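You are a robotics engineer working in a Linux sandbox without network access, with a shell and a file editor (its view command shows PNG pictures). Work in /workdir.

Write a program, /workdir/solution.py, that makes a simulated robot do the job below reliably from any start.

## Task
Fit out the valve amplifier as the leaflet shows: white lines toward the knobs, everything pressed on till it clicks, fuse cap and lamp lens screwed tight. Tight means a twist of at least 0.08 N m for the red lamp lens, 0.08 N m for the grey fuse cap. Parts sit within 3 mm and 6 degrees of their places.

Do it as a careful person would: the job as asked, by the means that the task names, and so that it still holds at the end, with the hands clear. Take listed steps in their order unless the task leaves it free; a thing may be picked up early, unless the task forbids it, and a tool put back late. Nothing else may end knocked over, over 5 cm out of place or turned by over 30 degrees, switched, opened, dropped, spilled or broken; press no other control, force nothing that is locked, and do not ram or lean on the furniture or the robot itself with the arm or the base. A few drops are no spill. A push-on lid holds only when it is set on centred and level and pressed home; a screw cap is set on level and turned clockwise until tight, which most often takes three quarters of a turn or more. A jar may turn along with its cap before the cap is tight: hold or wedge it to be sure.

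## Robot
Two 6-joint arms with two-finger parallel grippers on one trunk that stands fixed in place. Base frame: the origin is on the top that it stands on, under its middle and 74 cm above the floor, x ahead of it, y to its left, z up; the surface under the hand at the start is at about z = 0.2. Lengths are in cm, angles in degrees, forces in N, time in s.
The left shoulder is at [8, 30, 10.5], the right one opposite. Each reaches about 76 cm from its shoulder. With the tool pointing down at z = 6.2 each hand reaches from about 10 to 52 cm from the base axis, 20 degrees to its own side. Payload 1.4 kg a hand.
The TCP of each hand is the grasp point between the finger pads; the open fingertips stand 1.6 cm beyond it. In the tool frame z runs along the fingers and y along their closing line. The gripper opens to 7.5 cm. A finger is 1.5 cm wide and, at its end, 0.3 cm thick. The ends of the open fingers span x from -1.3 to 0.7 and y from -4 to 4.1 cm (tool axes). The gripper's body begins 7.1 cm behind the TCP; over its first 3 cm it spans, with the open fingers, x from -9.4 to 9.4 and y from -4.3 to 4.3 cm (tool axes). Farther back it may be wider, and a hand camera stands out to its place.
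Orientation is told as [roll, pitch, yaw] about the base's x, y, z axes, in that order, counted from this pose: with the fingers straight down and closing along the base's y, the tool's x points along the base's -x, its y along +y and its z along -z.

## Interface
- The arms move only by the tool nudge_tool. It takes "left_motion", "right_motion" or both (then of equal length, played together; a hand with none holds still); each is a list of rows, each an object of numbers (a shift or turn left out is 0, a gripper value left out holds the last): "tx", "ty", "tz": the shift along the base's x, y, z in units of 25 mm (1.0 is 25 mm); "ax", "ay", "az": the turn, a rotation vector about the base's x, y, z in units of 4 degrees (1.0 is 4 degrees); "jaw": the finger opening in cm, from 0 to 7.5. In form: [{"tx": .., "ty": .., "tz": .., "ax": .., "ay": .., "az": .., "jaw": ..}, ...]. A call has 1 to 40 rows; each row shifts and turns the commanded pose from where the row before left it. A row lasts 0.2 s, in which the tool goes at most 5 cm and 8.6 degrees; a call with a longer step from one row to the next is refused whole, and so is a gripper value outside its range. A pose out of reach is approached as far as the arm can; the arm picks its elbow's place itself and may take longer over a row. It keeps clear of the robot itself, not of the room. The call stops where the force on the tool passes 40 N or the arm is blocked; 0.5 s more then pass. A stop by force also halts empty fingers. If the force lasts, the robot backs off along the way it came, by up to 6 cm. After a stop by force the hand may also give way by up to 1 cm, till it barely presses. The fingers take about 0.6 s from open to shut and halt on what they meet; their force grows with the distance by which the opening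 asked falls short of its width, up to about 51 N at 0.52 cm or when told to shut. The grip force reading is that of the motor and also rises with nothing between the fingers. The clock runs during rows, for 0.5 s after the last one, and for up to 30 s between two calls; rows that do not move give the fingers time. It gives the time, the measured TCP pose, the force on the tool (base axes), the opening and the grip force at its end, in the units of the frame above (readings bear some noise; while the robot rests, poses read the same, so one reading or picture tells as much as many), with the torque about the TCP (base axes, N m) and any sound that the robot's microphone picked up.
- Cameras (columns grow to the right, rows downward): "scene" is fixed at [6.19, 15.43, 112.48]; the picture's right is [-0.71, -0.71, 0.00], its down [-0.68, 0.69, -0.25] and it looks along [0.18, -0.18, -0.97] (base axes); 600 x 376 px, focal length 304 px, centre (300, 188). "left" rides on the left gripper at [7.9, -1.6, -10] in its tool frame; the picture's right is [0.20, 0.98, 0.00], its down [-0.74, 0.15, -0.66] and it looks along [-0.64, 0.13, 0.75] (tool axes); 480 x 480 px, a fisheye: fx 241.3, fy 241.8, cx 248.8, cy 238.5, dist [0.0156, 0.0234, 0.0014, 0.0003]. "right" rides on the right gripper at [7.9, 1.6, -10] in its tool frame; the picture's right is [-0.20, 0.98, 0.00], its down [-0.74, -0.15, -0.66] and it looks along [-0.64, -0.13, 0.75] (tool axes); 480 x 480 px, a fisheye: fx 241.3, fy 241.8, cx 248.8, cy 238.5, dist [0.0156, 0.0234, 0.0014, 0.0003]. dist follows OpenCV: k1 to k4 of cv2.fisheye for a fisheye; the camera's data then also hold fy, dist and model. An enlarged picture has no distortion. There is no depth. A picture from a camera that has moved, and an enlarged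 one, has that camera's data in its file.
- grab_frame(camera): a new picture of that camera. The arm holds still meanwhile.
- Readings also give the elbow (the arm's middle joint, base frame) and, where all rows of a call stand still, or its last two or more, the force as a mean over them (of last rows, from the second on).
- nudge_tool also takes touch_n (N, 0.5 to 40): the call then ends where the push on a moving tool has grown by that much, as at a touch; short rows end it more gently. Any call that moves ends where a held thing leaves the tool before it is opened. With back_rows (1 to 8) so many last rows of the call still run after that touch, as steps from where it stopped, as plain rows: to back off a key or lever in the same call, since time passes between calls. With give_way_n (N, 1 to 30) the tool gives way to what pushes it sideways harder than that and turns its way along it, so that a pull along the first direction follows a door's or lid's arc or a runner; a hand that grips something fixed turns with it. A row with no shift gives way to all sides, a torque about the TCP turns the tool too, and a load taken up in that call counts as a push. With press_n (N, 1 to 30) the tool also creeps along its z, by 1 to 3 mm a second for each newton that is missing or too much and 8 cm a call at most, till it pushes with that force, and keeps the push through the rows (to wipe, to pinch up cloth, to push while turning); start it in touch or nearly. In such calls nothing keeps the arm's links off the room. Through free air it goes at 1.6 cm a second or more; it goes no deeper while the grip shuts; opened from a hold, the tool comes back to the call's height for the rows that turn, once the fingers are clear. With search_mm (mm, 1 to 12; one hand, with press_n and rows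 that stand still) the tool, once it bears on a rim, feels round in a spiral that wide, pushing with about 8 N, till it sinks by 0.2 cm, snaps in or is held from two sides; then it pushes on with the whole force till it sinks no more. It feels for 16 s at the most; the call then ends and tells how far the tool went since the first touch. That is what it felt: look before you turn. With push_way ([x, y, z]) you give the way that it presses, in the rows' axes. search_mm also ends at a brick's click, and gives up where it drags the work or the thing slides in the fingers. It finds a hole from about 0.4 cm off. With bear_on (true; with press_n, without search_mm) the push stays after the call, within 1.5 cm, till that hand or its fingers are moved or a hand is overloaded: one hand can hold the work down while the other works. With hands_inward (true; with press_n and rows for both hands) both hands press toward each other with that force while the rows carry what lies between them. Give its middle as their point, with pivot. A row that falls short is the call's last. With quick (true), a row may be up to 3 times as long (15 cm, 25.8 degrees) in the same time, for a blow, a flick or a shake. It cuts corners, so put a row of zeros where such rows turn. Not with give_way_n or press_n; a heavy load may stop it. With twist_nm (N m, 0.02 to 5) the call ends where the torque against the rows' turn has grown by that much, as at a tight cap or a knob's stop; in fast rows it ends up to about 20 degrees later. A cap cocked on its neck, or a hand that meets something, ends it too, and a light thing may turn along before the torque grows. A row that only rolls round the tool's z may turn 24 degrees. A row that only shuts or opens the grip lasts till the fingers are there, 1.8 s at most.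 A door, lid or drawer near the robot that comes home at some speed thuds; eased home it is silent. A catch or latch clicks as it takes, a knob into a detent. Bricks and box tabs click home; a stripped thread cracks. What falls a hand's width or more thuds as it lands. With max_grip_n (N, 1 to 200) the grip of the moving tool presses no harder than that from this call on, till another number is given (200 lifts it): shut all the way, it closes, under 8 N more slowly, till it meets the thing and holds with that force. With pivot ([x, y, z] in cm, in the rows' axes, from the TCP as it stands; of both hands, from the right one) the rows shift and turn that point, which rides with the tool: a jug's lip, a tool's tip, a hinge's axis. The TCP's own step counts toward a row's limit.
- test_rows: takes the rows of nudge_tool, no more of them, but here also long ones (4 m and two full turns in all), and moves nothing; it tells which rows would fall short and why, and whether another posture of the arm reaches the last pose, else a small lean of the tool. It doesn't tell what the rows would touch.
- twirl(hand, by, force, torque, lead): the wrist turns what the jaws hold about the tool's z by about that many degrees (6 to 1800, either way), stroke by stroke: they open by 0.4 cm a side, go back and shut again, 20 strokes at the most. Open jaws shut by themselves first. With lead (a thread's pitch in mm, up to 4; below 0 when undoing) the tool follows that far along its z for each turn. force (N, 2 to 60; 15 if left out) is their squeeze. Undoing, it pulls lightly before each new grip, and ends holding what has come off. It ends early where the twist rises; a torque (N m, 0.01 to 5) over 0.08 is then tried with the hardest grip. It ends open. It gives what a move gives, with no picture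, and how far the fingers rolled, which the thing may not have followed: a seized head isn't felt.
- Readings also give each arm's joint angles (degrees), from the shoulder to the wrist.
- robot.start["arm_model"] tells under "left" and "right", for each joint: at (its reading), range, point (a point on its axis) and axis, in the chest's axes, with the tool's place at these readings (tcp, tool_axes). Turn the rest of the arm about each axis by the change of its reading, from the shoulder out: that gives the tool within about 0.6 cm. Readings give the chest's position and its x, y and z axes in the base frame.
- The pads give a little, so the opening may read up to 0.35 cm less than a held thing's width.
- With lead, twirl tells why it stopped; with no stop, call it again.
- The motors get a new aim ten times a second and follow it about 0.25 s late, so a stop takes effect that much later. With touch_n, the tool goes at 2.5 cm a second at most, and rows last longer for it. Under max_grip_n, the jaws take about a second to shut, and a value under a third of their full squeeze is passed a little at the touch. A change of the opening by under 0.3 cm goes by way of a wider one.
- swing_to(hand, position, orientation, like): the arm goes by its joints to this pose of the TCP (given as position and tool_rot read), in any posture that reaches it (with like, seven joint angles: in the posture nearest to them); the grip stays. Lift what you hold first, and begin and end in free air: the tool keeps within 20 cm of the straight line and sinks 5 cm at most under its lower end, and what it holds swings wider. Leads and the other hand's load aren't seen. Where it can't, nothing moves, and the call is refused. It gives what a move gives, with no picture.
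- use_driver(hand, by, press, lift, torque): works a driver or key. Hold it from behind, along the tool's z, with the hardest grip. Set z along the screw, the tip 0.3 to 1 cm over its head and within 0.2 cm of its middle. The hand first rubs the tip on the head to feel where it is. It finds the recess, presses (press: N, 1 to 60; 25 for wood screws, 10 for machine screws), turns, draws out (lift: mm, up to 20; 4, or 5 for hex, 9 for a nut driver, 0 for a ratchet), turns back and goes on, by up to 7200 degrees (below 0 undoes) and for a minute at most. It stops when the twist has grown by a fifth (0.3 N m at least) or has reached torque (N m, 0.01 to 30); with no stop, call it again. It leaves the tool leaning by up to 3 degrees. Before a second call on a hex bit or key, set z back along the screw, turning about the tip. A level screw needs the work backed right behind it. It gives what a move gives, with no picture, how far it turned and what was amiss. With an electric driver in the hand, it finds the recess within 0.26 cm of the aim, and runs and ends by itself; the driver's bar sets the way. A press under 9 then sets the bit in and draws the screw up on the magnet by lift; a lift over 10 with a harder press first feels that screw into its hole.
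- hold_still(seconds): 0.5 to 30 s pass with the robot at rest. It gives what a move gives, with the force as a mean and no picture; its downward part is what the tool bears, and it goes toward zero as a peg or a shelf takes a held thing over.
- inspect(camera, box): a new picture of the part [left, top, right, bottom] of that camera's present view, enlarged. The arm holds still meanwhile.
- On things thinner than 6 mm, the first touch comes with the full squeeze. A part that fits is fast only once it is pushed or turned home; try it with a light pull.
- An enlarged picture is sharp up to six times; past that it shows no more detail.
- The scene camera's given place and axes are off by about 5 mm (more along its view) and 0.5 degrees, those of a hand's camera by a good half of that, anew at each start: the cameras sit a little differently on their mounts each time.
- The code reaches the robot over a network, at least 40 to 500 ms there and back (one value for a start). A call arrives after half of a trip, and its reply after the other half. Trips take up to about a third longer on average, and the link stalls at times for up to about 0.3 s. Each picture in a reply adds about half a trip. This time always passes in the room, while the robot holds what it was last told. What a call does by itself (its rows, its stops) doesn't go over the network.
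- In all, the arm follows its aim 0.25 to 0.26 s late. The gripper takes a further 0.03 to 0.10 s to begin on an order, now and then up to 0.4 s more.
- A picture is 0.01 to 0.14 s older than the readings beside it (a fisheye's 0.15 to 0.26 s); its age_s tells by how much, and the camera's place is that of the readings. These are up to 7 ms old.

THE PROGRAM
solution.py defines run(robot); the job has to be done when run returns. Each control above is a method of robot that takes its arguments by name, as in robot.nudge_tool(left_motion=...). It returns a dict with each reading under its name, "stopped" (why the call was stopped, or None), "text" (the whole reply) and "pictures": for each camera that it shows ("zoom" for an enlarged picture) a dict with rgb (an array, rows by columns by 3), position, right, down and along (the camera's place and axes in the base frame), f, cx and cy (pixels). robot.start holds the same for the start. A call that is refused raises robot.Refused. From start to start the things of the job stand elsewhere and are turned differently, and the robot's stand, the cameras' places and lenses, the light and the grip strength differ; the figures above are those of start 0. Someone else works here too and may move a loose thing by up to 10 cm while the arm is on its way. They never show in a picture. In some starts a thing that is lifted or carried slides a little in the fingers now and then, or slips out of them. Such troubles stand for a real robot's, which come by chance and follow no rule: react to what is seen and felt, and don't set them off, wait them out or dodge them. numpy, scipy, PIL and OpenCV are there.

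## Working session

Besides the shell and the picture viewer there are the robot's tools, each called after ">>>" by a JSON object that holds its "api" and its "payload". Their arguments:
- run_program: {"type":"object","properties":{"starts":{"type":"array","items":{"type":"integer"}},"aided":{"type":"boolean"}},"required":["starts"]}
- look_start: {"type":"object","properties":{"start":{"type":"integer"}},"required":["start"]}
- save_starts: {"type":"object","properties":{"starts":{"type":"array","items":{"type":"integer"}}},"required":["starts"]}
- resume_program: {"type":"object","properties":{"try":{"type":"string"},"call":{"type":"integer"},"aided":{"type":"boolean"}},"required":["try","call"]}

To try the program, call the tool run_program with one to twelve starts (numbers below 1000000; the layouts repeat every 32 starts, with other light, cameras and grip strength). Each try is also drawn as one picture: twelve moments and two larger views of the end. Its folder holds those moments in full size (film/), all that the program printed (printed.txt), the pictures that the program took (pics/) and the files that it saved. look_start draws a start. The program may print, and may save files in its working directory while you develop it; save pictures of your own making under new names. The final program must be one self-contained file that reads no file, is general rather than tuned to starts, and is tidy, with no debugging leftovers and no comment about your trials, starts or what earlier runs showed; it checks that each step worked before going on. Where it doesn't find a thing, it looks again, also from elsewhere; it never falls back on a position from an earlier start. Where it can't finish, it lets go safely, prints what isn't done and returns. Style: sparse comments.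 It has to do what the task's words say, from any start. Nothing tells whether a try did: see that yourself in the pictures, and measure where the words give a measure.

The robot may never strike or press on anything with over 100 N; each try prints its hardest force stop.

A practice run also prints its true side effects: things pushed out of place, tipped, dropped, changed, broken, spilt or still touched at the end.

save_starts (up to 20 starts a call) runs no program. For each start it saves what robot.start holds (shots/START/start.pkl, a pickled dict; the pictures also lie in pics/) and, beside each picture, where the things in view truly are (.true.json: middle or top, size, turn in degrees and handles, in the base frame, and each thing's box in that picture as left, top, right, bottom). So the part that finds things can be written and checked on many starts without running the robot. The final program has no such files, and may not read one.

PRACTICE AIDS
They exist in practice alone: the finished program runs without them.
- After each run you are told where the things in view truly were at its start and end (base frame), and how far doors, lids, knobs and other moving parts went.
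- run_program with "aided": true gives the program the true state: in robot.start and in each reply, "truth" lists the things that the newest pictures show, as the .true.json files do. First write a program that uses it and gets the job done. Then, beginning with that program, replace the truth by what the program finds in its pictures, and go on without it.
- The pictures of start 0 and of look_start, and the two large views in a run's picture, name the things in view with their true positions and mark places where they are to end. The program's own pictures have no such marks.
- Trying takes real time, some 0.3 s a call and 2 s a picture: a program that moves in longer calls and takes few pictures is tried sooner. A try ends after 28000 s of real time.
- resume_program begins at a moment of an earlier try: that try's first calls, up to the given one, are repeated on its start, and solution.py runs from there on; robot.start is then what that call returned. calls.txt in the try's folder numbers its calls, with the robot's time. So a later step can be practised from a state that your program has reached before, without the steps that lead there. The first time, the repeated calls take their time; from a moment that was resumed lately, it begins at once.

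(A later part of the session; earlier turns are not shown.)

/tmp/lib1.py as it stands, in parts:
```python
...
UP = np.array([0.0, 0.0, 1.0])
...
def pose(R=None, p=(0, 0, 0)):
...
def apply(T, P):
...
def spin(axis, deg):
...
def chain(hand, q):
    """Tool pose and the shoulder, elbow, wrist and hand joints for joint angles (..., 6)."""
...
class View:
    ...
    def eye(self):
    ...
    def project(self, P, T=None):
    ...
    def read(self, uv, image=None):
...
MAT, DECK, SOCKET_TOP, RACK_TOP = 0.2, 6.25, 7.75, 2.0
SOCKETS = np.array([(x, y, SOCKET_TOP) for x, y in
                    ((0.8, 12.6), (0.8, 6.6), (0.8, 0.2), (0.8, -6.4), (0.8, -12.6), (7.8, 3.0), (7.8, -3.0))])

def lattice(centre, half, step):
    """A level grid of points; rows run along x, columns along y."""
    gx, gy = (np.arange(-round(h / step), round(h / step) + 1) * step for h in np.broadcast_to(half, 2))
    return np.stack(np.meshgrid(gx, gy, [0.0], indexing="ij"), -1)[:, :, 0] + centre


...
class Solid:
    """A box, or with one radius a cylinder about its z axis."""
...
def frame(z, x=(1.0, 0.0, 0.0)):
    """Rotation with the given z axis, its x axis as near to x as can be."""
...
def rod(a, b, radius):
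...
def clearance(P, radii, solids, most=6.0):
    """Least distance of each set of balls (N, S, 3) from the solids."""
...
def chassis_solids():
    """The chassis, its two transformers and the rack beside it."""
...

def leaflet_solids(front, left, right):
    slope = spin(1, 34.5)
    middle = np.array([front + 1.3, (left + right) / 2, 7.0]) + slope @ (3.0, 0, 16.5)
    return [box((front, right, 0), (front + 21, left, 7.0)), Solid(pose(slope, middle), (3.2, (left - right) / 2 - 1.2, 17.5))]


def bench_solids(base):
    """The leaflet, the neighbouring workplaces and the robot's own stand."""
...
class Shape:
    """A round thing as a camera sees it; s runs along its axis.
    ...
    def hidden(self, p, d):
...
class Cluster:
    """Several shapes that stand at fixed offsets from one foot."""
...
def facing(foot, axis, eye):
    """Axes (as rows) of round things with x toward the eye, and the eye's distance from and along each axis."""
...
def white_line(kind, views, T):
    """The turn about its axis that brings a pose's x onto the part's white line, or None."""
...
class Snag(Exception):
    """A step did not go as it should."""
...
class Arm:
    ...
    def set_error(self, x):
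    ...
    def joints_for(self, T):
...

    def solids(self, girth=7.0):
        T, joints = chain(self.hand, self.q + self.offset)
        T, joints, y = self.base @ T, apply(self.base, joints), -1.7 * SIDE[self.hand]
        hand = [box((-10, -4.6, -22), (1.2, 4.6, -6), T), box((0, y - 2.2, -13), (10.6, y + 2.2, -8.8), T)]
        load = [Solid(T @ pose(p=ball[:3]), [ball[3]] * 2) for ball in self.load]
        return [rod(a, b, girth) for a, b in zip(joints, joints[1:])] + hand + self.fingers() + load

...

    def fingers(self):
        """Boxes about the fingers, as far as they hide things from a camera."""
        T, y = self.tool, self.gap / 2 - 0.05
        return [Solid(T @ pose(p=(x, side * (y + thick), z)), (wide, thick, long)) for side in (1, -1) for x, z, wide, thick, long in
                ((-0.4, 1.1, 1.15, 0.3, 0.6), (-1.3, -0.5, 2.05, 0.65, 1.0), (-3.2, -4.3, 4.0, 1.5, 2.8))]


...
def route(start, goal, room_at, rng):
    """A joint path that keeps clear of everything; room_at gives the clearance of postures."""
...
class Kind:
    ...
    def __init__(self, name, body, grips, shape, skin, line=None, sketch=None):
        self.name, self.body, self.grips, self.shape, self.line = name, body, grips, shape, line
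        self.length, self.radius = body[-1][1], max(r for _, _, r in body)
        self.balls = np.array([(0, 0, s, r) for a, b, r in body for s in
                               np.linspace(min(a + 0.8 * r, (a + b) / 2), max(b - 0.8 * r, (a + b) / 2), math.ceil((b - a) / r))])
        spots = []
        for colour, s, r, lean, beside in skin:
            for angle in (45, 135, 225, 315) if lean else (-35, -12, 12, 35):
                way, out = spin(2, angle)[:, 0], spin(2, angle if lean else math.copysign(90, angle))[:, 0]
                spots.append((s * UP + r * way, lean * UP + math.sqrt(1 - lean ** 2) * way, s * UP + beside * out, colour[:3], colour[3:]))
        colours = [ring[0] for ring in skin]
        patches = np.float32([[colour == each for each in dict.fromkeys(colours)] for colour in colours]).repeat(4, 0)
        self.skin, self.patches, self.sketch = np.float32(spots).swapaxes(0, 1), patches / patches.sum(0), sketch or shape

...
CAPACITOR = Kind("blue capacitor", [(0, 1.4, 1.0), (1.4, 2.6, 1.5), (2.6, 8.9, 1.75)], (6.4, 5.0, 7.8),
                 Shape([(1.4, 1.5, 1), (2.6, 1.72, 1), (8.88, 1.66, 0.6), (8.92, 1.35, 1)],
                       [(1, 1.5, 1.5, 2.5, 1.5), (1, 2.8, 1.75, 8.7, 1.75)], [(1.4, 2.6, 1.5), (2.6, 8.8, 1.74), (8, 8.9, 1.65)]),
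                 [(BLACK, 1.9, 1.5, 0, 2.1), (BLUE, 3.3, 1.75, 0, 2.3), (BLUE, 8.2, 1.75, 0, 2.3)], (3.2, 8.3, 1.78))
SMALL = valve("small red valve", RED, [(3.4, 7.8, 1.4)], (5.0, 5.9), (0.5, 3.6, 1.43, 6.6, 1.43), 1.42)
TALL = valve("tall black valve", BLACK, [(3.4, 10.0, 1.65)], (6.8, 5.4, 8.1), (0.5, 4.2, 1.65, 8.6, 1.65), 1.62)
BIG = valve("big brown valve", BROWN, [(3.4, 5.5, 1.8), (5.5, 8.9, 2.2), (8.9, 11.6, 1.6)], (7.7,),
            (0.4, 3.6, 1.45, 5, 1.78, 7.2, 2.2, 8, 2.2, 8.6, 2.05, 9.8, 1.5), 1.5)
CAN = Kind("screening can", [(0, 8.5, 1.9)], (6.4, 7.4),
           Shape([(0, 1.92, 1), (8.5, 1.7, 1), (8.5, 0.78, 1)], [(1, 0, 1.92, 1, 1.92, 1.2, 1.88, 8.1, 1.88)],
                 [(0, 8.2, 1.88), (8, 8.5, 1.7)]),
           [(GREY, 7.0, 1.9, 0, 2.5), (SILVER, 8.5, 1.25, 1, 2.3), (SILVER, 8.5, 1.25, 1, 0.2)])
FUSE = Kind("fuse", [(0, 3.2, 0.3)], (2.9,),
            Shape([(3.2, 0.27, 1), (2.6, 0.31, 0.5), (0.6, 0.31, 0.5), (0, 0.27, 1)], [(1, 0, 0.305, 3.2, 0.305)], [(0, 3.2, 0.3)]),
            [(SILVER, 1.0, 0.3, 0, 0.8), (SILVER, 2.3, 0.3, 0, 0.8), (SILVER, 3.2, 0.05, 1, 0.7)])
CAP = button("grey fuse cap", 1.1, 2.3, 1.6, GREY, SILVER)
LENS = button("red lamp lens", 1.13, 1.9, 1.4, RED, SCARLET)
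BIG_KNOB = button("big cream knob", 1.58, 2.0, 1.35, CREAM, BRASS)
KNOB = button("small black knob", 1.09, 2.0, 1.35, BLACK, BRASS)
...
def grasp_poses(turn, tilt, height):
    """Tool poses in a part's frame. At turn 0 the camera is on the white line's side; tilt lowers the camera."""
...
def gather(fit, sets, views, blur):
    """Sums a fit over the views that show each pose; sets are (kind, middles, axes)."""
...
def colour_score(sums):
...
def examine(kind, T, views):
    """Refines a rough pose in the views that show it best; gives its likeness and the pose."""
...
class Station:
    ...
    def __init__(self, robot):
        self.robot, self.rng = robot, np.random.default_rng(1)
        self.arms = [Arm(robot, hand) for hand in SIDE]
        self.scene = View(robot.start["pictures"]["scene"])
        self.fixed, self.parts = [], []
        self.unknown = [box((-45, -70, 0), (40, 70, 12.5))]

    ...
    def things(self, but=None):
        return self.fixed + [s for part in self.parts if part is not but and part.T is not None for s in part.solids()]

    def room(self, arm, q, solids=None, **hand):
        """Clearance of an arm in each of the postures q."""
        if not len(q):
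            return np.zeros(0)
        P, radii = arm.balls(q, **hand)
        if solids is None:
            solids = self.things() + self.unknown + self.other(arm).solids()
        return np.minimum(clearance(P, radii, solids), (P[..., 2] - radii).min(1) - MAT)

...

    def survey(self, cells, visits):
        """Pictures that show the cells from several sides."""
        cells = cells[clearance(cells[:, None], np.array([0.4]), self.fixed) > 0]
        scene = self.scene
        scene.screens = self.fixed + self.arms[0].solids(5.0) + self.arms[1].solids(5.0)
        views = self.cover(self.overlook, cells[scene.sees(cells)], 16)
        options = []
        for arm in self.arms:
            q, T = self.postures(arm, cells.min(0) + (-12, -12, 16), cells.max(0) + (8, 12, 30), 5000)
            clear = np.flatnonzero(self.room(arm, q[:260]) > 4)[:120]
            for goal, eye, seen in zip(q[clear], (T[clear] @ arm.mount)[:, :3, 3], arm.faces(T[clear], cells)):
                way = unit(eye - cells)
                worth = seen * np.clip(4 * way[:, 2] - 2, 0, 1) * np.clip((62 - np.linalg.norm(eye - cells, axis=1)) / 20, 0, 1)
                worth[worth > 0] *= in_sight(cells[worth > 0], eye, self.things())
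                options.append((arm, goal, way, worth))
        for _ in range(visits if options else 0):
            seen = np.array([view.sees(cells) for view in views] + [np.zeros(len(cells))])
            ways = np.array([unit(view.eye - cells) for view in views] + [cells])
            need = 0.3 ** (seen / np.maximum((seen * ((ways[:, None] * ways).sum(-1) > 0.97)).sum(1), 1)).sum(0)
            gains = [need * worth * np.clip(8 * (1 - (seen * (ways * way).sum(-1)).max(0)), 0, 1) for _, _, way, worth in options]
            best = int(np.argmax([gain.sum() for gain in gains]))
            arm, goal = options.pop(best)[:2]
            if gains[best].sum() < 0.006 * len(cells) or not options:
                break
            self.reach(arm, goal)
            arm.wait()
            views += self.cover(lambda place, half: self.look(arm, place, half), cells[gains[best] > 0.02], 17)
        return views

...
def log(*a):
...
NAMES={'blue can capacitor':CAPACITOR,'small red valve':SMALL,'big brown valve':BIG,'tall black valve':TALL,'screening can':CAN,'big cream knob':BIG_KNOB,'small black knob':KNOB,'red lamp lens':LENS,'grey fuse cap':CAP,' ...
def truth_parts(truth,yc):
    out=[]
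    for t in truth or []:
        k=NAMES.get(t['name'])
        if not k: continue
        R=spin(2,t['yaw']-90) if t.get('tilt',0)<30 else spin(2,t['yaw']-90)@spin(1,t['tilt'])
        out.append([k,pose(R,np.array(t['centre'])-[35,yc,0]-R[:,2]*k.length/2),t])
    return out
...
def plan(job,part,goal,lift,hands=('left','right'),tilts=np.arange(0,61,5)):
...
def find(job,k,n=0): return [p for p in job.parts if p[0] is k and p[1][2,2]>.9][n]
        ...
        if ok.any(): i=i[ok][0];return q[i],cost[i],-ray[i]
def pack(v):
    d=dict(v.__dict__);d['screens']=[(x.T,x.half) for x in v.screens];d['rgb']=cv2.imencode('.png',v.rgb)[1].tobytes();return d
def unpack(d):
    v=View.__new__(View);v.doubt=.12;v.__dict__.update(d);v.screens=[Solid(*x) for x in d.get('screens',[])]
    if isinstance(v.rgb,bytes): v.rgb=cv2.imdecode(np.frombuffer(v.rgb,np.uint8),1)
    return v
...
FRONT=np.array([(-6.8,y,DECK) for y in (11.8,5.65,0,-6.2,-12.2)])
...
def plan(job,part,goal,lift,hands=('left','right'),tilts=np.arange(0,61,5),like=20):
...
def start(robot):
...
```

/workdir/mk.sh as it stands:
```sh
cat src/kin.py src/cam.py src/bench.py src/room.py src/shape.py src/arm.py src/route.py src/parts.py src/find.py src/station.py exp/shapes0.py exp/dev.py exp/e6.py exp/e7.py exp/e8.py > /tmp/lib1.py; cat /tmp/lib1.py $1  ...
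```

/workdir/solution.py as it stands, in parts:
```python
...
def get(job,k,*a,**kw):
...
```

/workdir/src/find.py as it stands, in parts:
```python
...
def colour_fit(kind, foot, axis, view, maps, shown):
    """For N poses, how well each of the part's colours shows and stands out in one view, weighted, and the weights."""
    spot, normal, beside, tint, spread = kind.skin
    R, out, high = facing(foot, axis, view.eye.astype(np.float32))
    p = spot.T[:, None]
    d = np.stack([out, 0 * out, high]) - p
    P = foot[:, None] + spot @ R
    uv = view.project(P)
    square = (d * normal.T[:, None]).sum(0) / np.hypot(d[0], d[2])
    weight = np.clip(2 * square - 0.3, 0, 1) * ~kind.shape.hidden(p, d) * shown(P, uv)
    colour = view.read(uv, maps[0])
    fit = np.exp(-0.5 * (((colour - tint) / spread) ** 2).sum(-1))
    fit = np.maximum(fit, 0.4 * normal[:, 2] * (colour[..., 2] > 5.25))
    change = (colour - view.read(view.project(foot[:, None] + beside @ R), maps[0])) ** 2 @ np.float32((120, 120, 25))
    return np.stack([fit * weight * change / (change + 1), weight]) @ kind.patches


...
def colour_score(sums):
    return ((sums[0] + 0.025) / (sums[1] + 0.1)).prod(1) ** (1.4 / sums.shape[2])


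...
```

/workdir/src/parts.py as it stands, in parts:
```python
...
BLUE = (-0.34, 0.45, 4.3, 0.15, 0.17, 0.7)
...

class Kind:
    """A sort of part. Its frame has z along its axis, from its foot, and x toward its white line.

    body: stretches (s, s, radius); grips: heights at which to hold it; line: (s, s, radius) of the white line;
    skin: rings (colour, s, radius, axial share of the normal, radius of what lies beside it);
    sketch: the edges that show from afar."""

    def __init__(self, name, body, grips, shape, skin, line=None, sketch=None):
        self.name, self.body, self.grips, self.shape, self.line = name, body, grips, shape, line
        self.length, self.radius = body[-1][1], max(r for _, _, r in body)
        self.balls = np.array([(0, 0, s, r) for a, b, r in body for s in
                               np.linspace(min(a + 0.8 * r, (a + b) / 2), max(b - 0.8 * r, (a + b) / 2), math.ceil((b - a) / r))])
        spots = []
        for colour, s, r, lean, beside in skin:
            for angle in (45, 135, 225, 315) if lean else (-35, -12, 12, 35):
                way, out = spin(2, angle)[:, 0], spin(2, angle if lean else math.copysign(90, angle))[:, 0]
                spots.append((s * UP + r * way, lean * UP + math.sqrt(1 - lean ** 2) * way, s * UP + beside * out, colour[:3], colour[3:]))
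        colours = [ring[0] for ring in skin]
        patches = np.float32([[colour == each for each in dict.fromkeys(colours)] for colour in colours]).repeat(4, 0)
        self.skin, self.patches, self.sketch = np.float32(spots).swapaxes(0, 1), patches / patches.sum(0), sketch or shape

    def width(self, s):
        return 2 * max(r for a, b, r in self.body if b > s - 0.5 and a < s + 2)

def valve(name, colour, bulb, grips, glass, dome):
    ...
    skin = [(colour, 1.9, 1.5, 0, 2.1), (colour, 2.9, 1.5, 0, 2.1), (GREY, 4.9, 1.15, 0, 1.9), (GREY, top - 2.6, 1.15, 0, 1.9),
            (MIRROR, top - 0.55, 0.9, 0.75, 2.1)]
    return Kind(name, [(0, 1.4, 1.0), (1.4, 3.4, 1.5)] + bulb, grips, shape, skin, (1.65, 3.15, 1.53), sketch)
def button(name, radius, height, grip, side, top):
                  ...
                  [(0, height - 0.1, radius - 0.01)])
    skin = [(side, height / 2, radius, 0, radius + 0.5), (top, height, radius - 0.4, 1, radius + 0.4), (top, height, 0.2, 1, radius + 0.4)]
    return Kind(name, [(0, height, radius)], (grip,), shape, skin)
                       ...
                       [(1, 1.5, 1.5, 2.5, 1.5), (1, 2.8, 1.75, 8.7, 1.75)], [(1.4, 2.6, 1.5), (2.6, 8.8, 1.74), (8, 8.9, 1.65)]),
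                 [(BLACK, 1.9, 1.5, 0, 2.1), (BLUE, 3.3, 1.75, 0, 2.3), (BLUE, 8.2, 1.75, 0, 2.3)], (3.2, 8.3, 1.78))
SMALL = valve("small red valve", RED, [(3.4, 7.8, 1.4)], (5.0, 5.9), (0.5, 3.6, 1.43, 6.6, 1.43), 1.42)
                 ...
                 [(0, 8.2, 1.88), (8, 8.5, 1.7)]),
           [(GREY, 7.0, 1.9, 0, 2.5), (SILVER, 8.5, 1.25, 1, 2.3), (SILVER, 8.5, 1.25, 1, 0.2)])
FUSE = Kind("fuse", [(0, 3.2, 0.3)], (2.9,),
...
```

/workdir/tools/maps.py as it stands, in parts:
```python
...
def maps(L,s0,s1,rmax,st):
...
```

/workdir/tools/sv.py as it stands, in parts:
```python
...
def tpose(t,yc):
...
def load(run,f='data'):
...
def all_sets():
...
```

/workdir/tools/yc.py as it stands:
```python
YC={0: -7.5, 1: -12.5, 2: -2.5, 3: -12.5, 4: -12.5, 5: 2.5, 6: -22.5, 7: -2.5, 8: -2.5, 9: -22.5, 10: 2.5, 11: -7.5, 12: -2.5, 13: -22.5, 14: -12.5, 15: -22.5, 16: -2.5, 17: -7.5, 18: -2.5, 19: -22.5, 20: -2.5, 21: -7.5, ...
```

View /tmp/a.png

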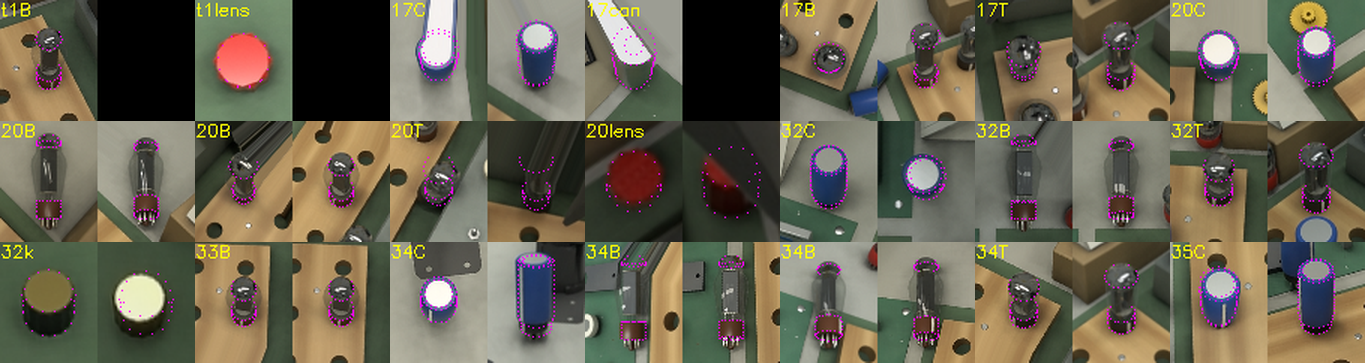

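```bash
cd /workdir && cat > tools/col.py <<'E'
import sys;sys.path[:0]=['tools']
from sv import *
from collections import defaultdict
import lib1
D=defaultdict(list);CN={v:k for k,v in vars(lib1).items() if isinstance(v,tuple) and len(v)==6 and k.isupper()};CN={tuple(np.float32(k[:3])):v for k,v in CN.items()}
cf=lib1.colour_fit
def spy(kind,foot,axis,view,maps,shown):
    spot,normal,beside,tint,spread=kind.skin;R,out,high=facing(foot,axis,view.eye);p=spot.T[:,None];d=np.stack([out,0*out,high])-p;P=foot[:,None]+spot@R;uv=view.project(P)
    ok=(((d*normal.T[:,None]).sum(0)/np.hypot(d[0],d[2])>.3)&~kind.shape.hidden(p,d)&shown(P,uv))[0]
    if len(foot)==1:
        for c,t in zip(view.read(uv,maps[0])[0][ok],tint[ok]): D[CN[tuple(t)],kind.name[-9:],'U' if axis[0,2]>.8 else 'L'].append(c)
    return cf(kind,foot,axis,view,maps,shown)
lib1.colour_fit=spy
for name,V,P,d in all_sets():
    for v in V: v.doubt=.07 if v.eye[2]>60 else .3
    for k,T,t in P:
        c=apply(T,UP*k.length/2)
        if k is FUSE or 6<t<30: continue
        if t>30:
            ax=(spin(2,np.arange(0,360,2.))@spin(1,t))[:,:,2];i=colour_score(gather(cf,[(k,c+0*ax,ax)],V,.3)[0]).argmax();T=pose(frame(ax[i]),c-ax[i]*k.length/2)
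        examine(k,T,V)
for k,x in sorted(D.items()): print(*k,len(x),*[np.percentile(np.array(x)[:,i],[16,50,84]) for i in range(3)])
E
OMP_NUM_THREADS=1 python3 tools/col.py | sed -E 's/ +/ /g; s/([ \[-])0\./\1./g'
```

```text
BLACK ack valve L 39 [-.01 . .02] [-.07 -.05 -.02] [3.75 3.88 4.17]
BLACK ack valve U 49 [.09 .13 .19] [-.34 -.26 -.2 ] [3.56 3.69 4.13]
BLACK capacitor L 76 [-.02 . .02] [-.07 -.04 -.02] [3.69 3.88 4.26]
BLACK capacitor U 56 [-.19 -.08 .11] [-.17 .09 .14] [3.34 3.92 4.36]
BLACK lack knob U 108 [-.17 -.13 -. ] [-.23 -.18 -.09] [3.29 3.51 3.77]
BLUE capacitor L 155 [-.45 -.41 -.27] [.43 .51 .54] [4.34 4.46 4.67]
BLUE capacitor U 116 [-.41 -.32 -.11] [.23 .38 .49] [4.06 4.22 4.4 ]
BRASS lack knob U 295 [.07 .11 .12] [-.52 -.5 -.42] [4.55 4.73 5.24]
BRASS ream knob U 164 [.08 .12 .13] [-.53 -.5 -.41] [4.61 4.78 5.26]
BROWN own valve L 230 [.21 .35 .39] [-.32 -.27 -.14] [4.01 4.21 4.43]
BROWN own valve U 64 [.15 .35 .38] [-.46 -.39 -.2 ] [3.78 3.9 4.64]
CREAM ream knob U 51 [-.01 .03 .07] [-.25 -.23 -.21] [4.31 4.6 4.73]
GREY fuse cap U 60 [-.07 -.05 -.01] [-.11 -.07 -.05] [4.05 4.13 4.29]
GREY ack valve L 40 [-.06 -.03 -.01] [-.09 -.05 -.02] [4.2 4.41 4.63]
GREY ack valve U 56 [-.01 .01 .04] [-.17 -.14 -.12] [3.94 4.2 4.64]
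GREY ening can U 117 [-.09 -.05 -.02] [-.18 -.13 -.08] [4.34 4.47 4.68]
GREY own valve L 232 [-.05 -.02 -. ] [-.08 -.04 -.01] [4.11 4.33 4.59]
GREY own valve U 64 [.02 .04 .08] [-.2 -.15 -.12] [3.97 4.19 4.74]
GREY red valve L 48 [-.02 -. .01] [-.1 -.06 -.03] [4.11 4.23 4.53]
GREY red valve U 178 [-.02 .01 .03] [-.15 -.12 -.09] [3.98 4.21 4.4 ]
MIRROR ack valve L 2 [.01 .04 .07] [-.13 -.1 -.07] [4.3 4.37 4.44]
MIRROR ack valve U 22 [-.03 -.02 -.01] [-.07 -.05 -.03] [4.48 4.56 4.65]
MIRROR own valve L 20 [-.05 -.03 -.01] [-.06 -.05 -.04] [4.17 4.31 4.42]
MIRROR own valve U 33 [-.02 -.01 . ] [-.08 -.06 -.04] [4.33 4.52 4.61]
MIRROR red valve L 12 [-.02 . .02] [-.09 -.05 -.03] [4.33 4.5 4.6 ]
MIRROR red valve U 118 [-.04 -.02 -. ] [-.09 -.06 -.03] [4.3 4.47 4.57]
RED lamp lens U 30 [.6 .77 .94] [-.29 -.28 -.14] [3.46 3.79 3.96]
RED red valve L 48 [.86 1.09 1.14] [-.21 -.17 -.14] [4.19 4.32 4.46]
RED red valve U 156 [.68 .84 .96] [-.26 -.16 -.12] [3.9 4.03 4.17]
SCARLET lamp lens U 108 [.64 1.19 1.34] [-.24 -.18 -.07] [3.99 4.35 4.77]
SILVER fuse cap U 184 [-.02 -.01 .01] [-.05 -.03 -.02] [4.76 4.88 5.05]
SILVER ening can U 296 [-.02 -.01 .01] [-.06 -.05 -.03] [4.96 5.17 5.48]
```

```bash
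cd /workdir && python3 - <<'E'
s=open('src/parts.py').read()
a=s.index("BLUE = ");b=s.index("class Kind")
s=s[:a]+'''BLUE = (-0.35, 0.44, 4.35, 0.13, 0.13, 0.4)
RED = (0.9, -0.19, 4.05, 0.22, 0.1, 0.4)
SCARLET = (1.1, -0.17, 4.4, 0.35, 0.1, 0.5)
BROWN = (0.35, -0.3, 4.05, 0.07, 0.1, 0.3)
BLACK = (0.0, -0.13, 3.65, 0.12, 0.12, 0.25)
GREY = (-0.01, -0.1, 4.3, 0.05, 0.06, 0.27)
MIRROR = (-0.02, -0.06, 4.48, 0.035, 0.045, 0.25)
SILVER = (-0.01, -0.04, 5.05, 0.03, 0.04, 0.4)
BRASS = (0.1, -0.48, 4.8, 0.04, 0.08, 0.5)
CREAM = (0.03, -0.23, 4.55, 0.06, 0.06, 0.35)


'''+s[b:]
s=s.replace("(MIRROR, top - 0.55, 0.9, 0.75, 2.1)]","(MIRROR, top - 0.8, dome - 0.1, 0, 2.1), (MIRROR, top - 0.3, 0.95, 0.85, 2.1)]")
s=s.replace("[(BLACK, 1.9, 1.5, 0, 2.1), (BLUE, 3.3, 1.75, 0, 2.3), (BLUE, 8.2, 1.75, 0, 2.3)]","[(BLUE, 3.3, 1.75, 0, 2.3), (BLUE, 8.2, 1.75, 0, 2.3), (BLUE, 8.9, 1.55, 1, 2.3), (BLACK, 1.9, 1.5, 0, 2.1),\n                  (SILVER, 8.9, 0.8, 1, 1.55)]")
s=s.replace("skin = [(side, height / 2, radius, 0, radius + 0.5), (top, height, radius - 0.4, 1, radius + 0.4), (top, height, 0.2, 1, radius + 0.4)]","skin = [(top, height, r, 1, radius + 0.4) for r in (0.2, radius - 0.4)] + [(side, height / 2, radius, 0, radius + 0.5)]")
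s=s.replace("[(GREY, 7.0, 1.9, 0, 2.5), (SILVER, 8.5, 1.25, 1, 2.3), (SILVER, 8.5, 1.25, 1, 0.2)]","[(SILVER, 8.5, 1.25, 1, 2.3), (SILVER, 8.5, 1.25, 1, 0.2), (GREY, 7.0, 1.9, 0, 2.5)]")
open('src/parts.py','w').write(s)
s=open('src/find.py').read()
s=s.replace("np.exp(-0.5 * (((colour - tint) / spread) ** 2).sum(-1))","1 / (1 + ((((colour - tint) / spread) ** 2).sum(-1) / 4.5) ** 2)")
s=s.replace("    return ((sums[0] + 0.025) / (sums[1] + 0.1)).prod(1) ** (1.4 / sums.shape[2])","""    share = sums[1] / (sums[1] + 0.5) + 0.2
    share[:, 0] = 1.2
    return np.exp(1.6 * (np.log((sums[0] + 0.025) / (sums[1] + 0.1)) * share).sum(1) / share.sum(1))""")
open('src/find.py','w').write(s)
E
sh mk.sh exp/r12.py; rm -f /tmp/a.png; OMP_NUM_THREADS=1 python3 tools/det.py
```

```text
015_start1 7+3s C:L34(.3) L20(1.0) /1 r:43(.1) L34(.1) T:L20(.4) /10 B:30(.0) L26(.1) /3 can:47(.1) 34(.1) /6 cap:40(.0) /21 lens:26(.4) K:45(.1) /7 k:45(.3) 38(.2) 
015_start17 9+3s C:L32(.4) 26(.2) /L6 r:56(.1) 43(.1) /L12 T:29(.2) /11 B:28(.3) 0X can:30(.1) 10X /6 cap:26(.2) /18 lens:38(.2) K:40(.1) k:52(.2) 44(.1) 
015_start20 10+3s C:L35(.5) 28(.2) r:33(.1) 31(.1) /0 T:19(1.3) /12 B:L23(.7) 22(.0) /3 can:43(.1) 39(.1) /1 cap:28(.1) /3 lens:16(.1) /0 K:50(.1) /10 k:70(.1) 68(.2) 
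019_start32 14+4s C:45(.3) 40(.4) /L13 r:41(.2) 33(.1) /6 T:20(.1) /L9 B:L29(.3) L25(.1) /3 can:37(.1) 34(.0) /9 cap:39(.2) /17 lens:35(.0) K:48(.3) /4 k:42(.2) 32(.3) /6 
019_start33 15+4s C:L39(.3) L12(.9) /L7 r:55(.1) L36(.1) /L5 T:L27(.1) /L16 B:34(.0) L27(.2) /L1 can:43(.0) 27(.1) /14 cap:41(.1) /23 lens:70(.3) K:38(.3) /8 k:49(.3) 40(.3) 
019_start34 14+4s C:L23(.1) 21(.1) /L3 r:60(.2) 45(.1) T:27(.1) /11 B:L32(.1) L23(.1) /L6 can:39(.1) 39(.1) /6 cap:42(.2) /17 lens:61(.3) K:46(.0) k:66(.1) 42(.2) 
019_start35 16+5s C:37(.6) 34(.5) /L0 r:50(.1) 35(.2) T:L24(.5) /11 B:L21(1.1) L20(.4) /L6 can:38(.3) 32(.2) cap:50(.1) /35 lens:69(.5) /3 K:53(.2) k:66(.2) 53(.3) 
```

```bash
cd /workdir && sh tools/lg.sh 018_start8 "plan screening" 110 | grep "peck\|down\|press\|snap"
cat > src/berths.py <<'E'


class Berth:
    """Where a part belongs: its foot when home, how far above that it first touches, and a mark to aim by."""

    def __init__(self, name, kind, mark, place, rise, entry, hold="click"):
        self.name, self.kind, self.mark, self.place, self.entry, self.hold = name, kind, mark, place, entry, hold
        self.T = pose(spin(2, 180), place + rise * UP)


PIN_HOLE = Shape([(0, 0.16, 0.6)], [], [(-2, -1, 0.01)])
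SOCKET = Cluster([(Shape([(-1.5, 1.65, 0.4), (-0.12, 1.65, 0.7), (0, 1.53, 0.7), (0, 0.43, 1)], [(0.7, -1.5, 1.65, -0.12, 1.65)],
                         [(-1.5, -0.12, 1.65), (-0.2, 0, 1.53)]), np.zeros(3))]
                 + [(PIN_HOLE, 0.875 * spin(2, 22.5 + 45 * k)[:, 0]) for k in range(8)])
SHAFT = Shape([(0.2, 0.3, 1), (1.33, 0.3, 1), (1.5, 0.13, 1)], [(1, 0.2, 0.3, 1.33, 0.3)], [(0, 1.33, 0.3)])
LAMP = Shape([(0, 0.75, 1), (0.92, 0.75, 1), (1.08, 0.6, 1), (1.08, 0.4, 1)], [(1, 0, 0.75, 0.92, 0.75)],
             [(0, 0.92, 0.75), (0.9, 1.08, 0.6), (1, 1.35, 0.4)])
HOLDER = Shape([(0, 0.73, 1), (2.1, 0.73, 1), (2.2, 0.65, 0.4), (2.2, 0.45, 0.4), (2.1, 0.35, 1)], [(1, 0, 0.73, 2.1, 0.73)],
               [(0, 2.1, 0.73)])
LEAFLET = ([Berth("rear socket %d" % (k + 1), CAPACITOR, SOCKET, SOCKETS[5 + k], -1.37, 1.37) for k in (0, 1)]
           + [Berth("socket %d" % (k + 1), SMALL, SOCKET, SOCKETS[k], -1.37, 1.37) for k in (0, 1)]
           + [Berth("socket %d" % (k + 1), CAN, SMALL.shape, SOCKETS[k] - 1.37 * UP, -0.1, 7.9) for k in (0, 1)]
           + [Berth("socket %d" % (k + 1), kind, SOCKET, SOCKETS[k], -1.37, 1.37) for k, kind in ((2, BIG), (3, BIG), (4, TALL))]
           + [Berth("the fuse holder", FUSE, HOLDER, FRONT[4], 0.05, 2.15, "rest"),
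              Berth("the lamp", LENS, LAMP, FRONT[3], 0.37, 1.1, "screw"),
              Berth("the fuse holder", CAP, HOLDER, FRONT[4], 1.68, 1.57, "screw")]
           + [Berth("the %s shaft" % name, kind, SHAFT, FRONT[k], 0.35, 1.15)
              for k, (name, kind) in enumerate((("volume", BIG_KNOB), ("bass", KNOB), ("treble", KNOB)))])


def wrap(angle):
    return (angle + 180) % 360 - 180


def raised(T, height):
    return pose(p=height * UP) @ T


class Part:
    """One part: its pose, if known, and the sides on which its white line may yet be."""

    def __init__(self, kind):
        self.kind, self.fitted = kind, False
        self.forget()

    def forget(self):
        self.T, self.berth, self.views = None, None, []
        self.unseen = np.full(360, self.kind.line is not None)

    @property
    def middle(self):
        return apply(self.T, self.kind.length / 2 * UP)

    @property
    def upright(self):
        return self.T[2, 2] > 0.9

    def solids(self, T=None):
        T = self.T if T is None else T
        return [Solid(T @ pose(p=(0, 0, (a + b) / 2)), (r, (b - a) / 2)) for a, b, r in self.kind.body]

    def find_line(self, views, T):
        """The pose turned so that its x points to the white line, or else to where that most likely is."""
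        if not self.kind.line:
            return T, True
        turn, bare = white_line(self.kind, views, T)
        if turn is not None:
            self.unseen[:] = False
            return T @ pose(spin(2, turn)), True
        if self.unseen.any() or bare[0]:
            self.unseen = self.unseen & ~bare if (self.unseen & ~bare).any() else ~bare
            turn = int(np.argmax(np.cos(np.radians(np.arange(360)[:, None] - np.flatnonzero(self.unseen))).sum(1) + 999 * self.unseen))
            self.unseen, T = np.roll(self.unseen, -turn), T @ pose(spin(2, turn))
        return T, False
E
cat > src/plan.py <<'E'


TURNS = np.arange(-180, 180, 10.0)
TILTS = np.array([-60, -50, -40, -25, -10, 0, 10, 20, 30, 40, 45, 50, 55, 60, 65, 70.0])
NO_LOAD = np.zeros((0, 4))


def backed(T, distance):
    return T @ pose(p=(0, 0, -distance))


class Planner(Station):
    """Chooses arms, grasps and viewpoints."""

    def obstacles(self, arm, part):
        other = self.other(arm)
        return self.things(part) + other.solids(q=other.parked)

    def effort(self, arm, T, ways, solids, jaw):
        """What it costs to work at each of the tool poses T and to pass through those of the ways; inf if it can't be done."""
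        q, margin = arm.joints_for(np.array([T] + ways))
        margin = np.minimum(margin[0], margin.min(0) + 2)
        room = np.where(margin > 4.5, 2.0, -1.0)
        for each in q:
            ok = room > 0.1
            room[ok] = np.minimum(room[ok], self.room(arm, each[ok], solids, 2.0, jaw=jaw, load=NO_LOAD))
        cost = np.maximum(20 - margin, 0) / 12 + np.abs(q[0, ..., 4]) / 60 + np.abs(q[0, ..., 5]) / 250 + 2 * np.maximum(1.1 - room, 0) ** 2
        return np.where(room > 0.1, cost, np.inf)

    def pick_costs(self, arm, part, P, G, jaw):
        T = P @ G
        ok = (T[..., 2, 2] < -0.3) & (np.abs(T[..., 2, 1]) < 0.28)
        cost, T = np.full(ok.shape, np.inf), T[ok]
        ways = [backed(T, part.kind.standoff), raised(T, 3.0)]
        cost[ok] = self.effort(arm, T, ways, self.obstacles(arm, part), jaw) + 3 * np.abs(T[:, 2, 1])
        return cost

    def place_costs(self, arm, part, berth, T):
        ways = [raised(T, berth.entry + 1.5), backed(T, part.kind.standoff - 0.5)]
        return self.effort(arm, T, ways, self.obstacles(arm, part), 2 * part.kind.radius + 1.2)

    def plan_grasp(self, part, berth, P=None):
        """The cheapest way to bring a part from a pose to its berth: (cost, arm, tool pose in the part's frame, jaw)."""
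        kind, P, best = part.kind, part.T if P is None else P, (np.inf, None, None, None)
        turn, tilt, grip = np.meshgrid(TURNS, TILTS, np.arange(len(kind.grips)), indexing="ij")
        G = grasp_poses(turn, tilt, np.array(kind.grips)[grip])
        off = np.abs(wrap(TURNS[:, None] - TURNS))
        regrasp = np.where(off == 0, 0, np.where(off >= 40, 5 + off / 60, np.inf)) if kind.line else 0 * off
        for arm in self.arms:
            for gap, extra in ((2.4, 0), (1.2, 1.0)):
                if best[0] > 3 + extra or not extra:
                    jaw = 2 * kind.radius + gap
                    pick = self.pick_costs(arm, part, P, G, jaw) + np.abs(tilt - 20) / 30 + 2 * (tilt < -15) + 0.3 * grip + extra
                    place, ok = np.full(pick.shape, np.inf), np.isfinite(pick).any(0)
                    place[:, ok] = self.place_costs(arm, part, berth, berth.T @ G[:, ok])
                    total = pick[:, None] + place + regrasp[..., None, None]
                    i, _, j, k = np.unravel_index(total.argmin(), total.shape)
                    if total.min() < best[0]:
                        best = total.min(), arm, G[i, j, k], jaw
        return best

    def plan_strokes(self, part, berth):
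        """The arm and the tool poses, in clockwise order, of the longest stroke that turns a cap."""
        turn, tilt = np.meshgrid(np.arange(180, -180, -5.0), (0, 10, 15, 20, 25, 30, 40))
        T, best = berth.T @ grasp_poses(turn, tilt, np.array(part.kind.grips[0])), (6, None, None)
        for arm in self.arms:
            cost = self.effort(arm, raised(T, -0.25), [raised(T, 2.0)], self.obstacles(arm, part), 2 * part.kind.radius + 1.6)
            for row, poses in zip(cost, T):
                for limit in (1.5, 2.2, 3.0, 4.0):
                    edges = np.flatnonzero(np.diff(np.r_[0, row < limit, 0]))
                    for a, b in edges.reshape(-1, 2):
                        a, b = max(a, (a + b) // 2 - 15), min(b, (a + b) // 2 + 16)
                        worth = (b - a) * 4 / (1 + limit)
                        if worth > best[0]:
                            best = worth, arm, poses[a:b]
        if best[1] is None:
            raise Snag("no room to turn the " + part.kind.name)
        return best[1:]
E
python3 - <<'E'
s=open('src/parts.py').read()
s=s.replace("        self.balls = np","        self.standoff = min(self.length - grips[0], 3.2) + 2.6\n        self.balls = np")
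open('src/parts.py','w').write(s)
s=open('src/bench.py').read()
s=s.replace("\n\n\ndef lattice","\nFRONT = np.array([(-6.8, y, DECK) for y in (11.8, 5.65, 0.0, -6.2, -12.2)])\n\n\ndef lattice",1)
open('src/bench.py','w').write(s)
s=open('src/route.py').read().replace("raised(","lifted(");open('src/route.py','w').write(s)
s=open('src/room.py').read()
s=s.replace("def leaflet_solids",'''def stud_solids():
    """The sockets, shafts, lamp and fuse holder."""
    return ([rod(p - 1.5 * UP, p, 1.65) for p in SOCKETS]
            + [rod(p, p + high * UP, r) for p, high, r in zip(FRONT, (1.5, 1.5, 1.5, 1.45, 2.2), (0.3, 0.3, 0.3, 0.75, 0.75))])


def leaflet_solids''')
open('src/room.py','w').write(s)
s=open('src/arm.py').read()
s=s.replace('''    def solids(self, girth=7.0):
        T, joints = chain(self.hand, self.q + self.offset)''','''    def solids(self, girth=7.0, q=None):
        T, joints = chain(self.hand, (self.q if q is None else q) + self.offset)''').replace("hand + self.fingers() + load","hand + self.fingers(T) + load")
s=s.replace("def fingers(self):","def fingers(self, T=None):").replace("T, y = self.tool, self.gap","T, y = self.tool if T is None else T, self.gap")
open('src/arm.py','w').write(s)
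s=open('src/station.py').read()
s=s.replace("self.fixed, self.parts = [], []","self.fixed, self.studs, self.parts = [], stud_solids(), [Part(berth.kind) for berth in LEAFLET]")
s=s.replace("return self.fixed + [s for","return self.fixed + self.studs + [s for").replace("solids=None, **hand","solids=None, most=6.0, **hand").replace("clearance(P, radii, solids)","clearance(P, radii, solids, most)")
open('src/station.py','w').write(s)
E
cat > mk.sh <<'E'
cd /workdir; cat src/kin.py src/cam.py src/bench.py src/room.py src/shape.py src/arm.py src/route.py src/parts.py src/berths.py src/find.py src/station.py src/plan.py src/scout.py src/job.py > /tmp/core.py
cat /tmp/core.py exp/shapes0.py exp/dev.py exp/dev2.py > /tmp/lib1.py
cat /tmp/lib1.py $1 > solution.py; python3 -c "import ast;ast.parse(open('solution.py').read())"
E
touch src/scout.py src/job.py; python3 - <<'E'
s=open('/workdir/exp/e7.py').read()
open('/workdir/exp/dev2.py','w').write('\n'+s[s.index('NAMES='):s.index('def truth_parts')]+s[s.index('def pack'):s.index('def survey')].replace("v.doubt=.12;",""))
E
sh mk.sh /dev/null; cat > tools/pl.py <<'E'
import sys;sys.path[:0]=['tools']
from sv import *
import lay
SN=dict(zip((CAPACITOR,SMALL,TALL,BIG,CAN,CAP,LENS,BIG_KNOB,KNOB,FUSE),'C r T B can cap lens K k f'.split()))
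class R: pass
def make(n,cls,flip=False):
    r=R();r.start=pickle.load(open('shots/%d/start.pkl'%n,'rb'));st=cls(r);stand=pose(p=(-35,-YC[n],0));st.fixed=chassis_solids()+bench_solids(stand);st.unknown=[]
    for a in st.arms: a.stand=stand;a.set_error(np.zeros(18));a.q=a.links=a.aim=a.parked
    st.parts=[]
    for t in lay.load(n):
        if t['name'] in NAMES and 'cartr' not in t['name']:
            if flip and (t.get('tilt') or 0)>75: t['yaw']+=180
            k,T,_=tpose(t,YC[n]);p=Part(k);p.T=T;st.parts.append(p)
    p=Part(FUSE);p.T=pose(p=(-9.6,23,.2));st.parts.append(p);return st
if __name__=='__main__':
  for n in [int(a) for a in sys.argv[1:]] or YC:
    st=make(n,Planner);o=[];t=time.process_time()
    for b in LEAFLET:
        L=[(st.plan_grasp(p,b),p) for p in st.parts if p.kind is b.kind and not p.fitted]
        if not L: p=Part(b.kind);st.parts.append(p)
        else:
            (c,arm,G,jaw),p=min(L,key=lambda x:x[0][0])
            if c>9 or (c>4.5 and p.upright): o.append('%s%s(%.0f,%.0f)%.1f'%(SN[b.kind],'' if p.upright else 'L%d'%math.degrees(math.atan2(p.T[1,2],p.T[0,2])),*p.middle[:2],c))
        p.T=b.T;p.fitted=True
        if b.hold=='screw':
            try: a,T=st.plan_strokes(p,b);o.append('[%s%d t%d]'%(a.hand[0],5*len(T)-5,round(math.degrees(math.acos(-T[0,2,2])))))
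            except Snag: o.append('[NO]')
    print(n,YC[n],'%.0fs'%(time.process_time()-t),*o,flush=True)
E
OMP_NUM_THREADS=1 python3 tools/pl.py
```

```text
106 peck [.16 -.04 6.59 2.31 2.8 .01] F [-1.1, .9, -.8] -.01 gap 3.82
107 down5 [-.22 .2 4.61 .56 .73 .09] F [1.3, -2.7, 1.6] .02 gap 3.82
108 down3.5 [-.15 .11 3.23 .3 .5 .02] F [1.7, -2.9, 1.2] .06 gap 3.82
109 down2.5 [-.14 .11 2.34 .19 .43 .07] F [1.9, -2.5, 1.2] .01 gap 3.82
110 down1.8 [-.11 .09 1.63 .09 .29 .07] F [2.9, -1.7, 1.2] .03 gap 3.82
111 down1 [-.08 .06 .91 .16 .07 .09] F [.7, -.3, 1.7] -.06 gap 3.82
114 press2 [-.08 .06 .86 .16 .08 .09] F [.7, -.6, 2.4] -.02 gap 3.82
115 press4 [-.13 .07 .6 .17 .15 .05] F [1.8, -1.7, 1.9] .05 gap 3.82
116 press6 [-.19 .11 .19 .33 .42 .01] F [2.2, -2.4, 3.4] .06 gap 3.82
117 TEXT nudge_tool None ['heard: snap']
117 press8 [-.2 .04 -.2 .31 .59 -.12] F [.0, -1.2, 8.3] .07 gap 3.82
0 -7.5 1s C(17,40)8.0 r(17,25)9.1 BL4(4,37)inf BL2(21,31)inf [r125 t40] [r150 t25]
1 -12.5 1s CL-93(11,35)12.9 CL36(23,27)inf rL-75(3,34)18.7 BL91(17,31)13.3 TL-8(-12,37)inf [r135 t40] [r150 t25]
2 -2.5 1s CL-92(-13,40)11.8 r(26,30)7.6 BL-163(15,35)15.3 BL-3(-1,36)inf [r125 t40] [r150 t25] k(14,-12)inf
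3 -12.5 1s can(-22,-26)inf BL-94(-22,19)11.5 BL-7(24,33)inf TL7(18,25)inf [r135 t40] [r150 t25]
4 -12.5 1s C(-22,34)8.8 BL-177(-2,35)inf TL-160(20,34)inf [r135 t40] [r150 t25] k(14,-16)inf
5 2.5 1s CL86(-2,40)inf BL148(16,35)16.4 BL68(9,44)inf TL-138(-8,38)17.2 [r120 t40] [r150 t25]
6 -22.5 1s BL-135(19,32)14.8 TL-1(9,35)inf [r75 t40] [r150 t25] k(-22,-1)inf
7 -2.5 1s C(-17,36)12.3 BL179(7,37)15.2 TL162(-25,16)12.1 [r125 t40] [r150 t25]
8 -2.5 1s r(18,25)4.7 BL75(8,37)inf TL-97(-7,41)14.0 [r125 t40] [r150 t25]
9 -22.5 2s can(-18,-10)inf BL12(3,35)inf BL-92(25,34)inf TL109(-20,1)11.4 [r75 t40] [r150 t25]
10 2.5 1s C(-18,31)inf rL172(-10,36)17.3 BL-148(20,31)14.2 BL20(2,37)inf TL17(-18,22)12.5 [r120 t40] [r150 t25]
11 -7.5 1s C(-14,27)7.5 can(-20,-20)inf BL0(9,35)inf BL-102(-20,36)inf TL38(-26,20)12.4 [r125 t40] [r150 t25]
12 -2.5 1s rL91(7,38)inf BL143(-26,16)16.0 TL-13(19,28)inf [r125 t40] [r150 t25]
13 -22.5 1s rL75(8,37)inf rL111(3,38)inf BL-161(15,37)14.4 BL165(20,26)inf [r75 t40] [r150 t25]
14 -12.5 1s CL-98(-6,39)12.5 rL99(3,41)inf BL138(-17,21)14.9 BL11(12,35)inf TL59(-18,35)14.2 [r135 t40] [r150 t25]
15 -22.5 1s CL-99(-4,38)inf r(23,27)8.5 rL-54(0,35)inf BL-57(-19,20)14.3 BL-152(7,37)inf [r75 t40] [r150 t25]
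16 -2.5 1s CL-174(-18,20)12.0 BL-121(18,29)inf BL-13(2,38)inf TL-129(-7,38)16.0 [r125 t40] [r150 t25]
17 -7.5 1s CL-55(12,38)inf r(-3,38)7.3 BL-42(-22,17)inf [r125 t40] [r150 t25]
18 -2.5 1s CL105(-4,37)inf r(-24,22)5.3 BL29(20,28)inf BL8(6,37)inf TL-101(18,35)inf lens(14,0)inf [r125 t40] [r150 t25]
19 -22.5 1s CL-97(3,38)inf BL-96(-16,16)14.7 BL61(18,28)inf TL98(-19,38)inf [r75 t40] [r150 t25]
20 -2.5 1s C(-13,35)7.1 CL112(-24,15)inf BL51(20,29)inf T(-3,18)9.4 [r125 t40] [r150 t25]
21 -7.5 1s C(27,36)7.9 C(-17,34)9.4 rL177(-20,19)12.2 rL-101(-28,17)inf BL29(18,27)inf TL-76(-20,11)14.0 [r125 t40] [r150 t25]
22 -32.5 1s CL-179(-19,21)inf BL52(16,38)inf TL-46(-17,11)inf [r135 t40] [r140 t25]
24 2.5 1s r(28,35)8.7 BL138(21,33)14.8 [r120 t40] [r150 t25]
25 -2.5 1s C(-20,30)10.8 BL-83(-24,5)13.7 TL-21(19,37)inf [r125 t40] [r150 t25]
26 -12.5 1s rL-73(-25,25)12.3 BL-124(19,34)inf BL-128(16,38)12.8 TL-56(0,37)inf [r135 t40] [r150 t25]
27 -22.5 1s rL74(-5,38)inf BL-25(-22,17)14.6 TL-159(18,32)13.9 [r75 t40] [r150 t25]
28 -7.5 1s CL-179(21,31)inf rL-139(21,40)16.0 BL-3(8,35)inf TL-106(-24,19)15.9 [r125 t40] [r150 t25]
29 -2.5 1s C(-6,35)4.9 BL9(3,35)inf TL-50(23,41)inf [r125 t40] [r150 t25]
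30 -12.5 2s C(1,39)9.4 can(-18,-17)6.1 BL73(24,36)inf BL-35(-24,4)14.7 [r135 t40] [r150 t25]
31 -12.5 1s rL0(20,31)inf BL-10(-0,37)inf TL-160(-31,24)16.3 [r135 t40] [r150 t25]
```

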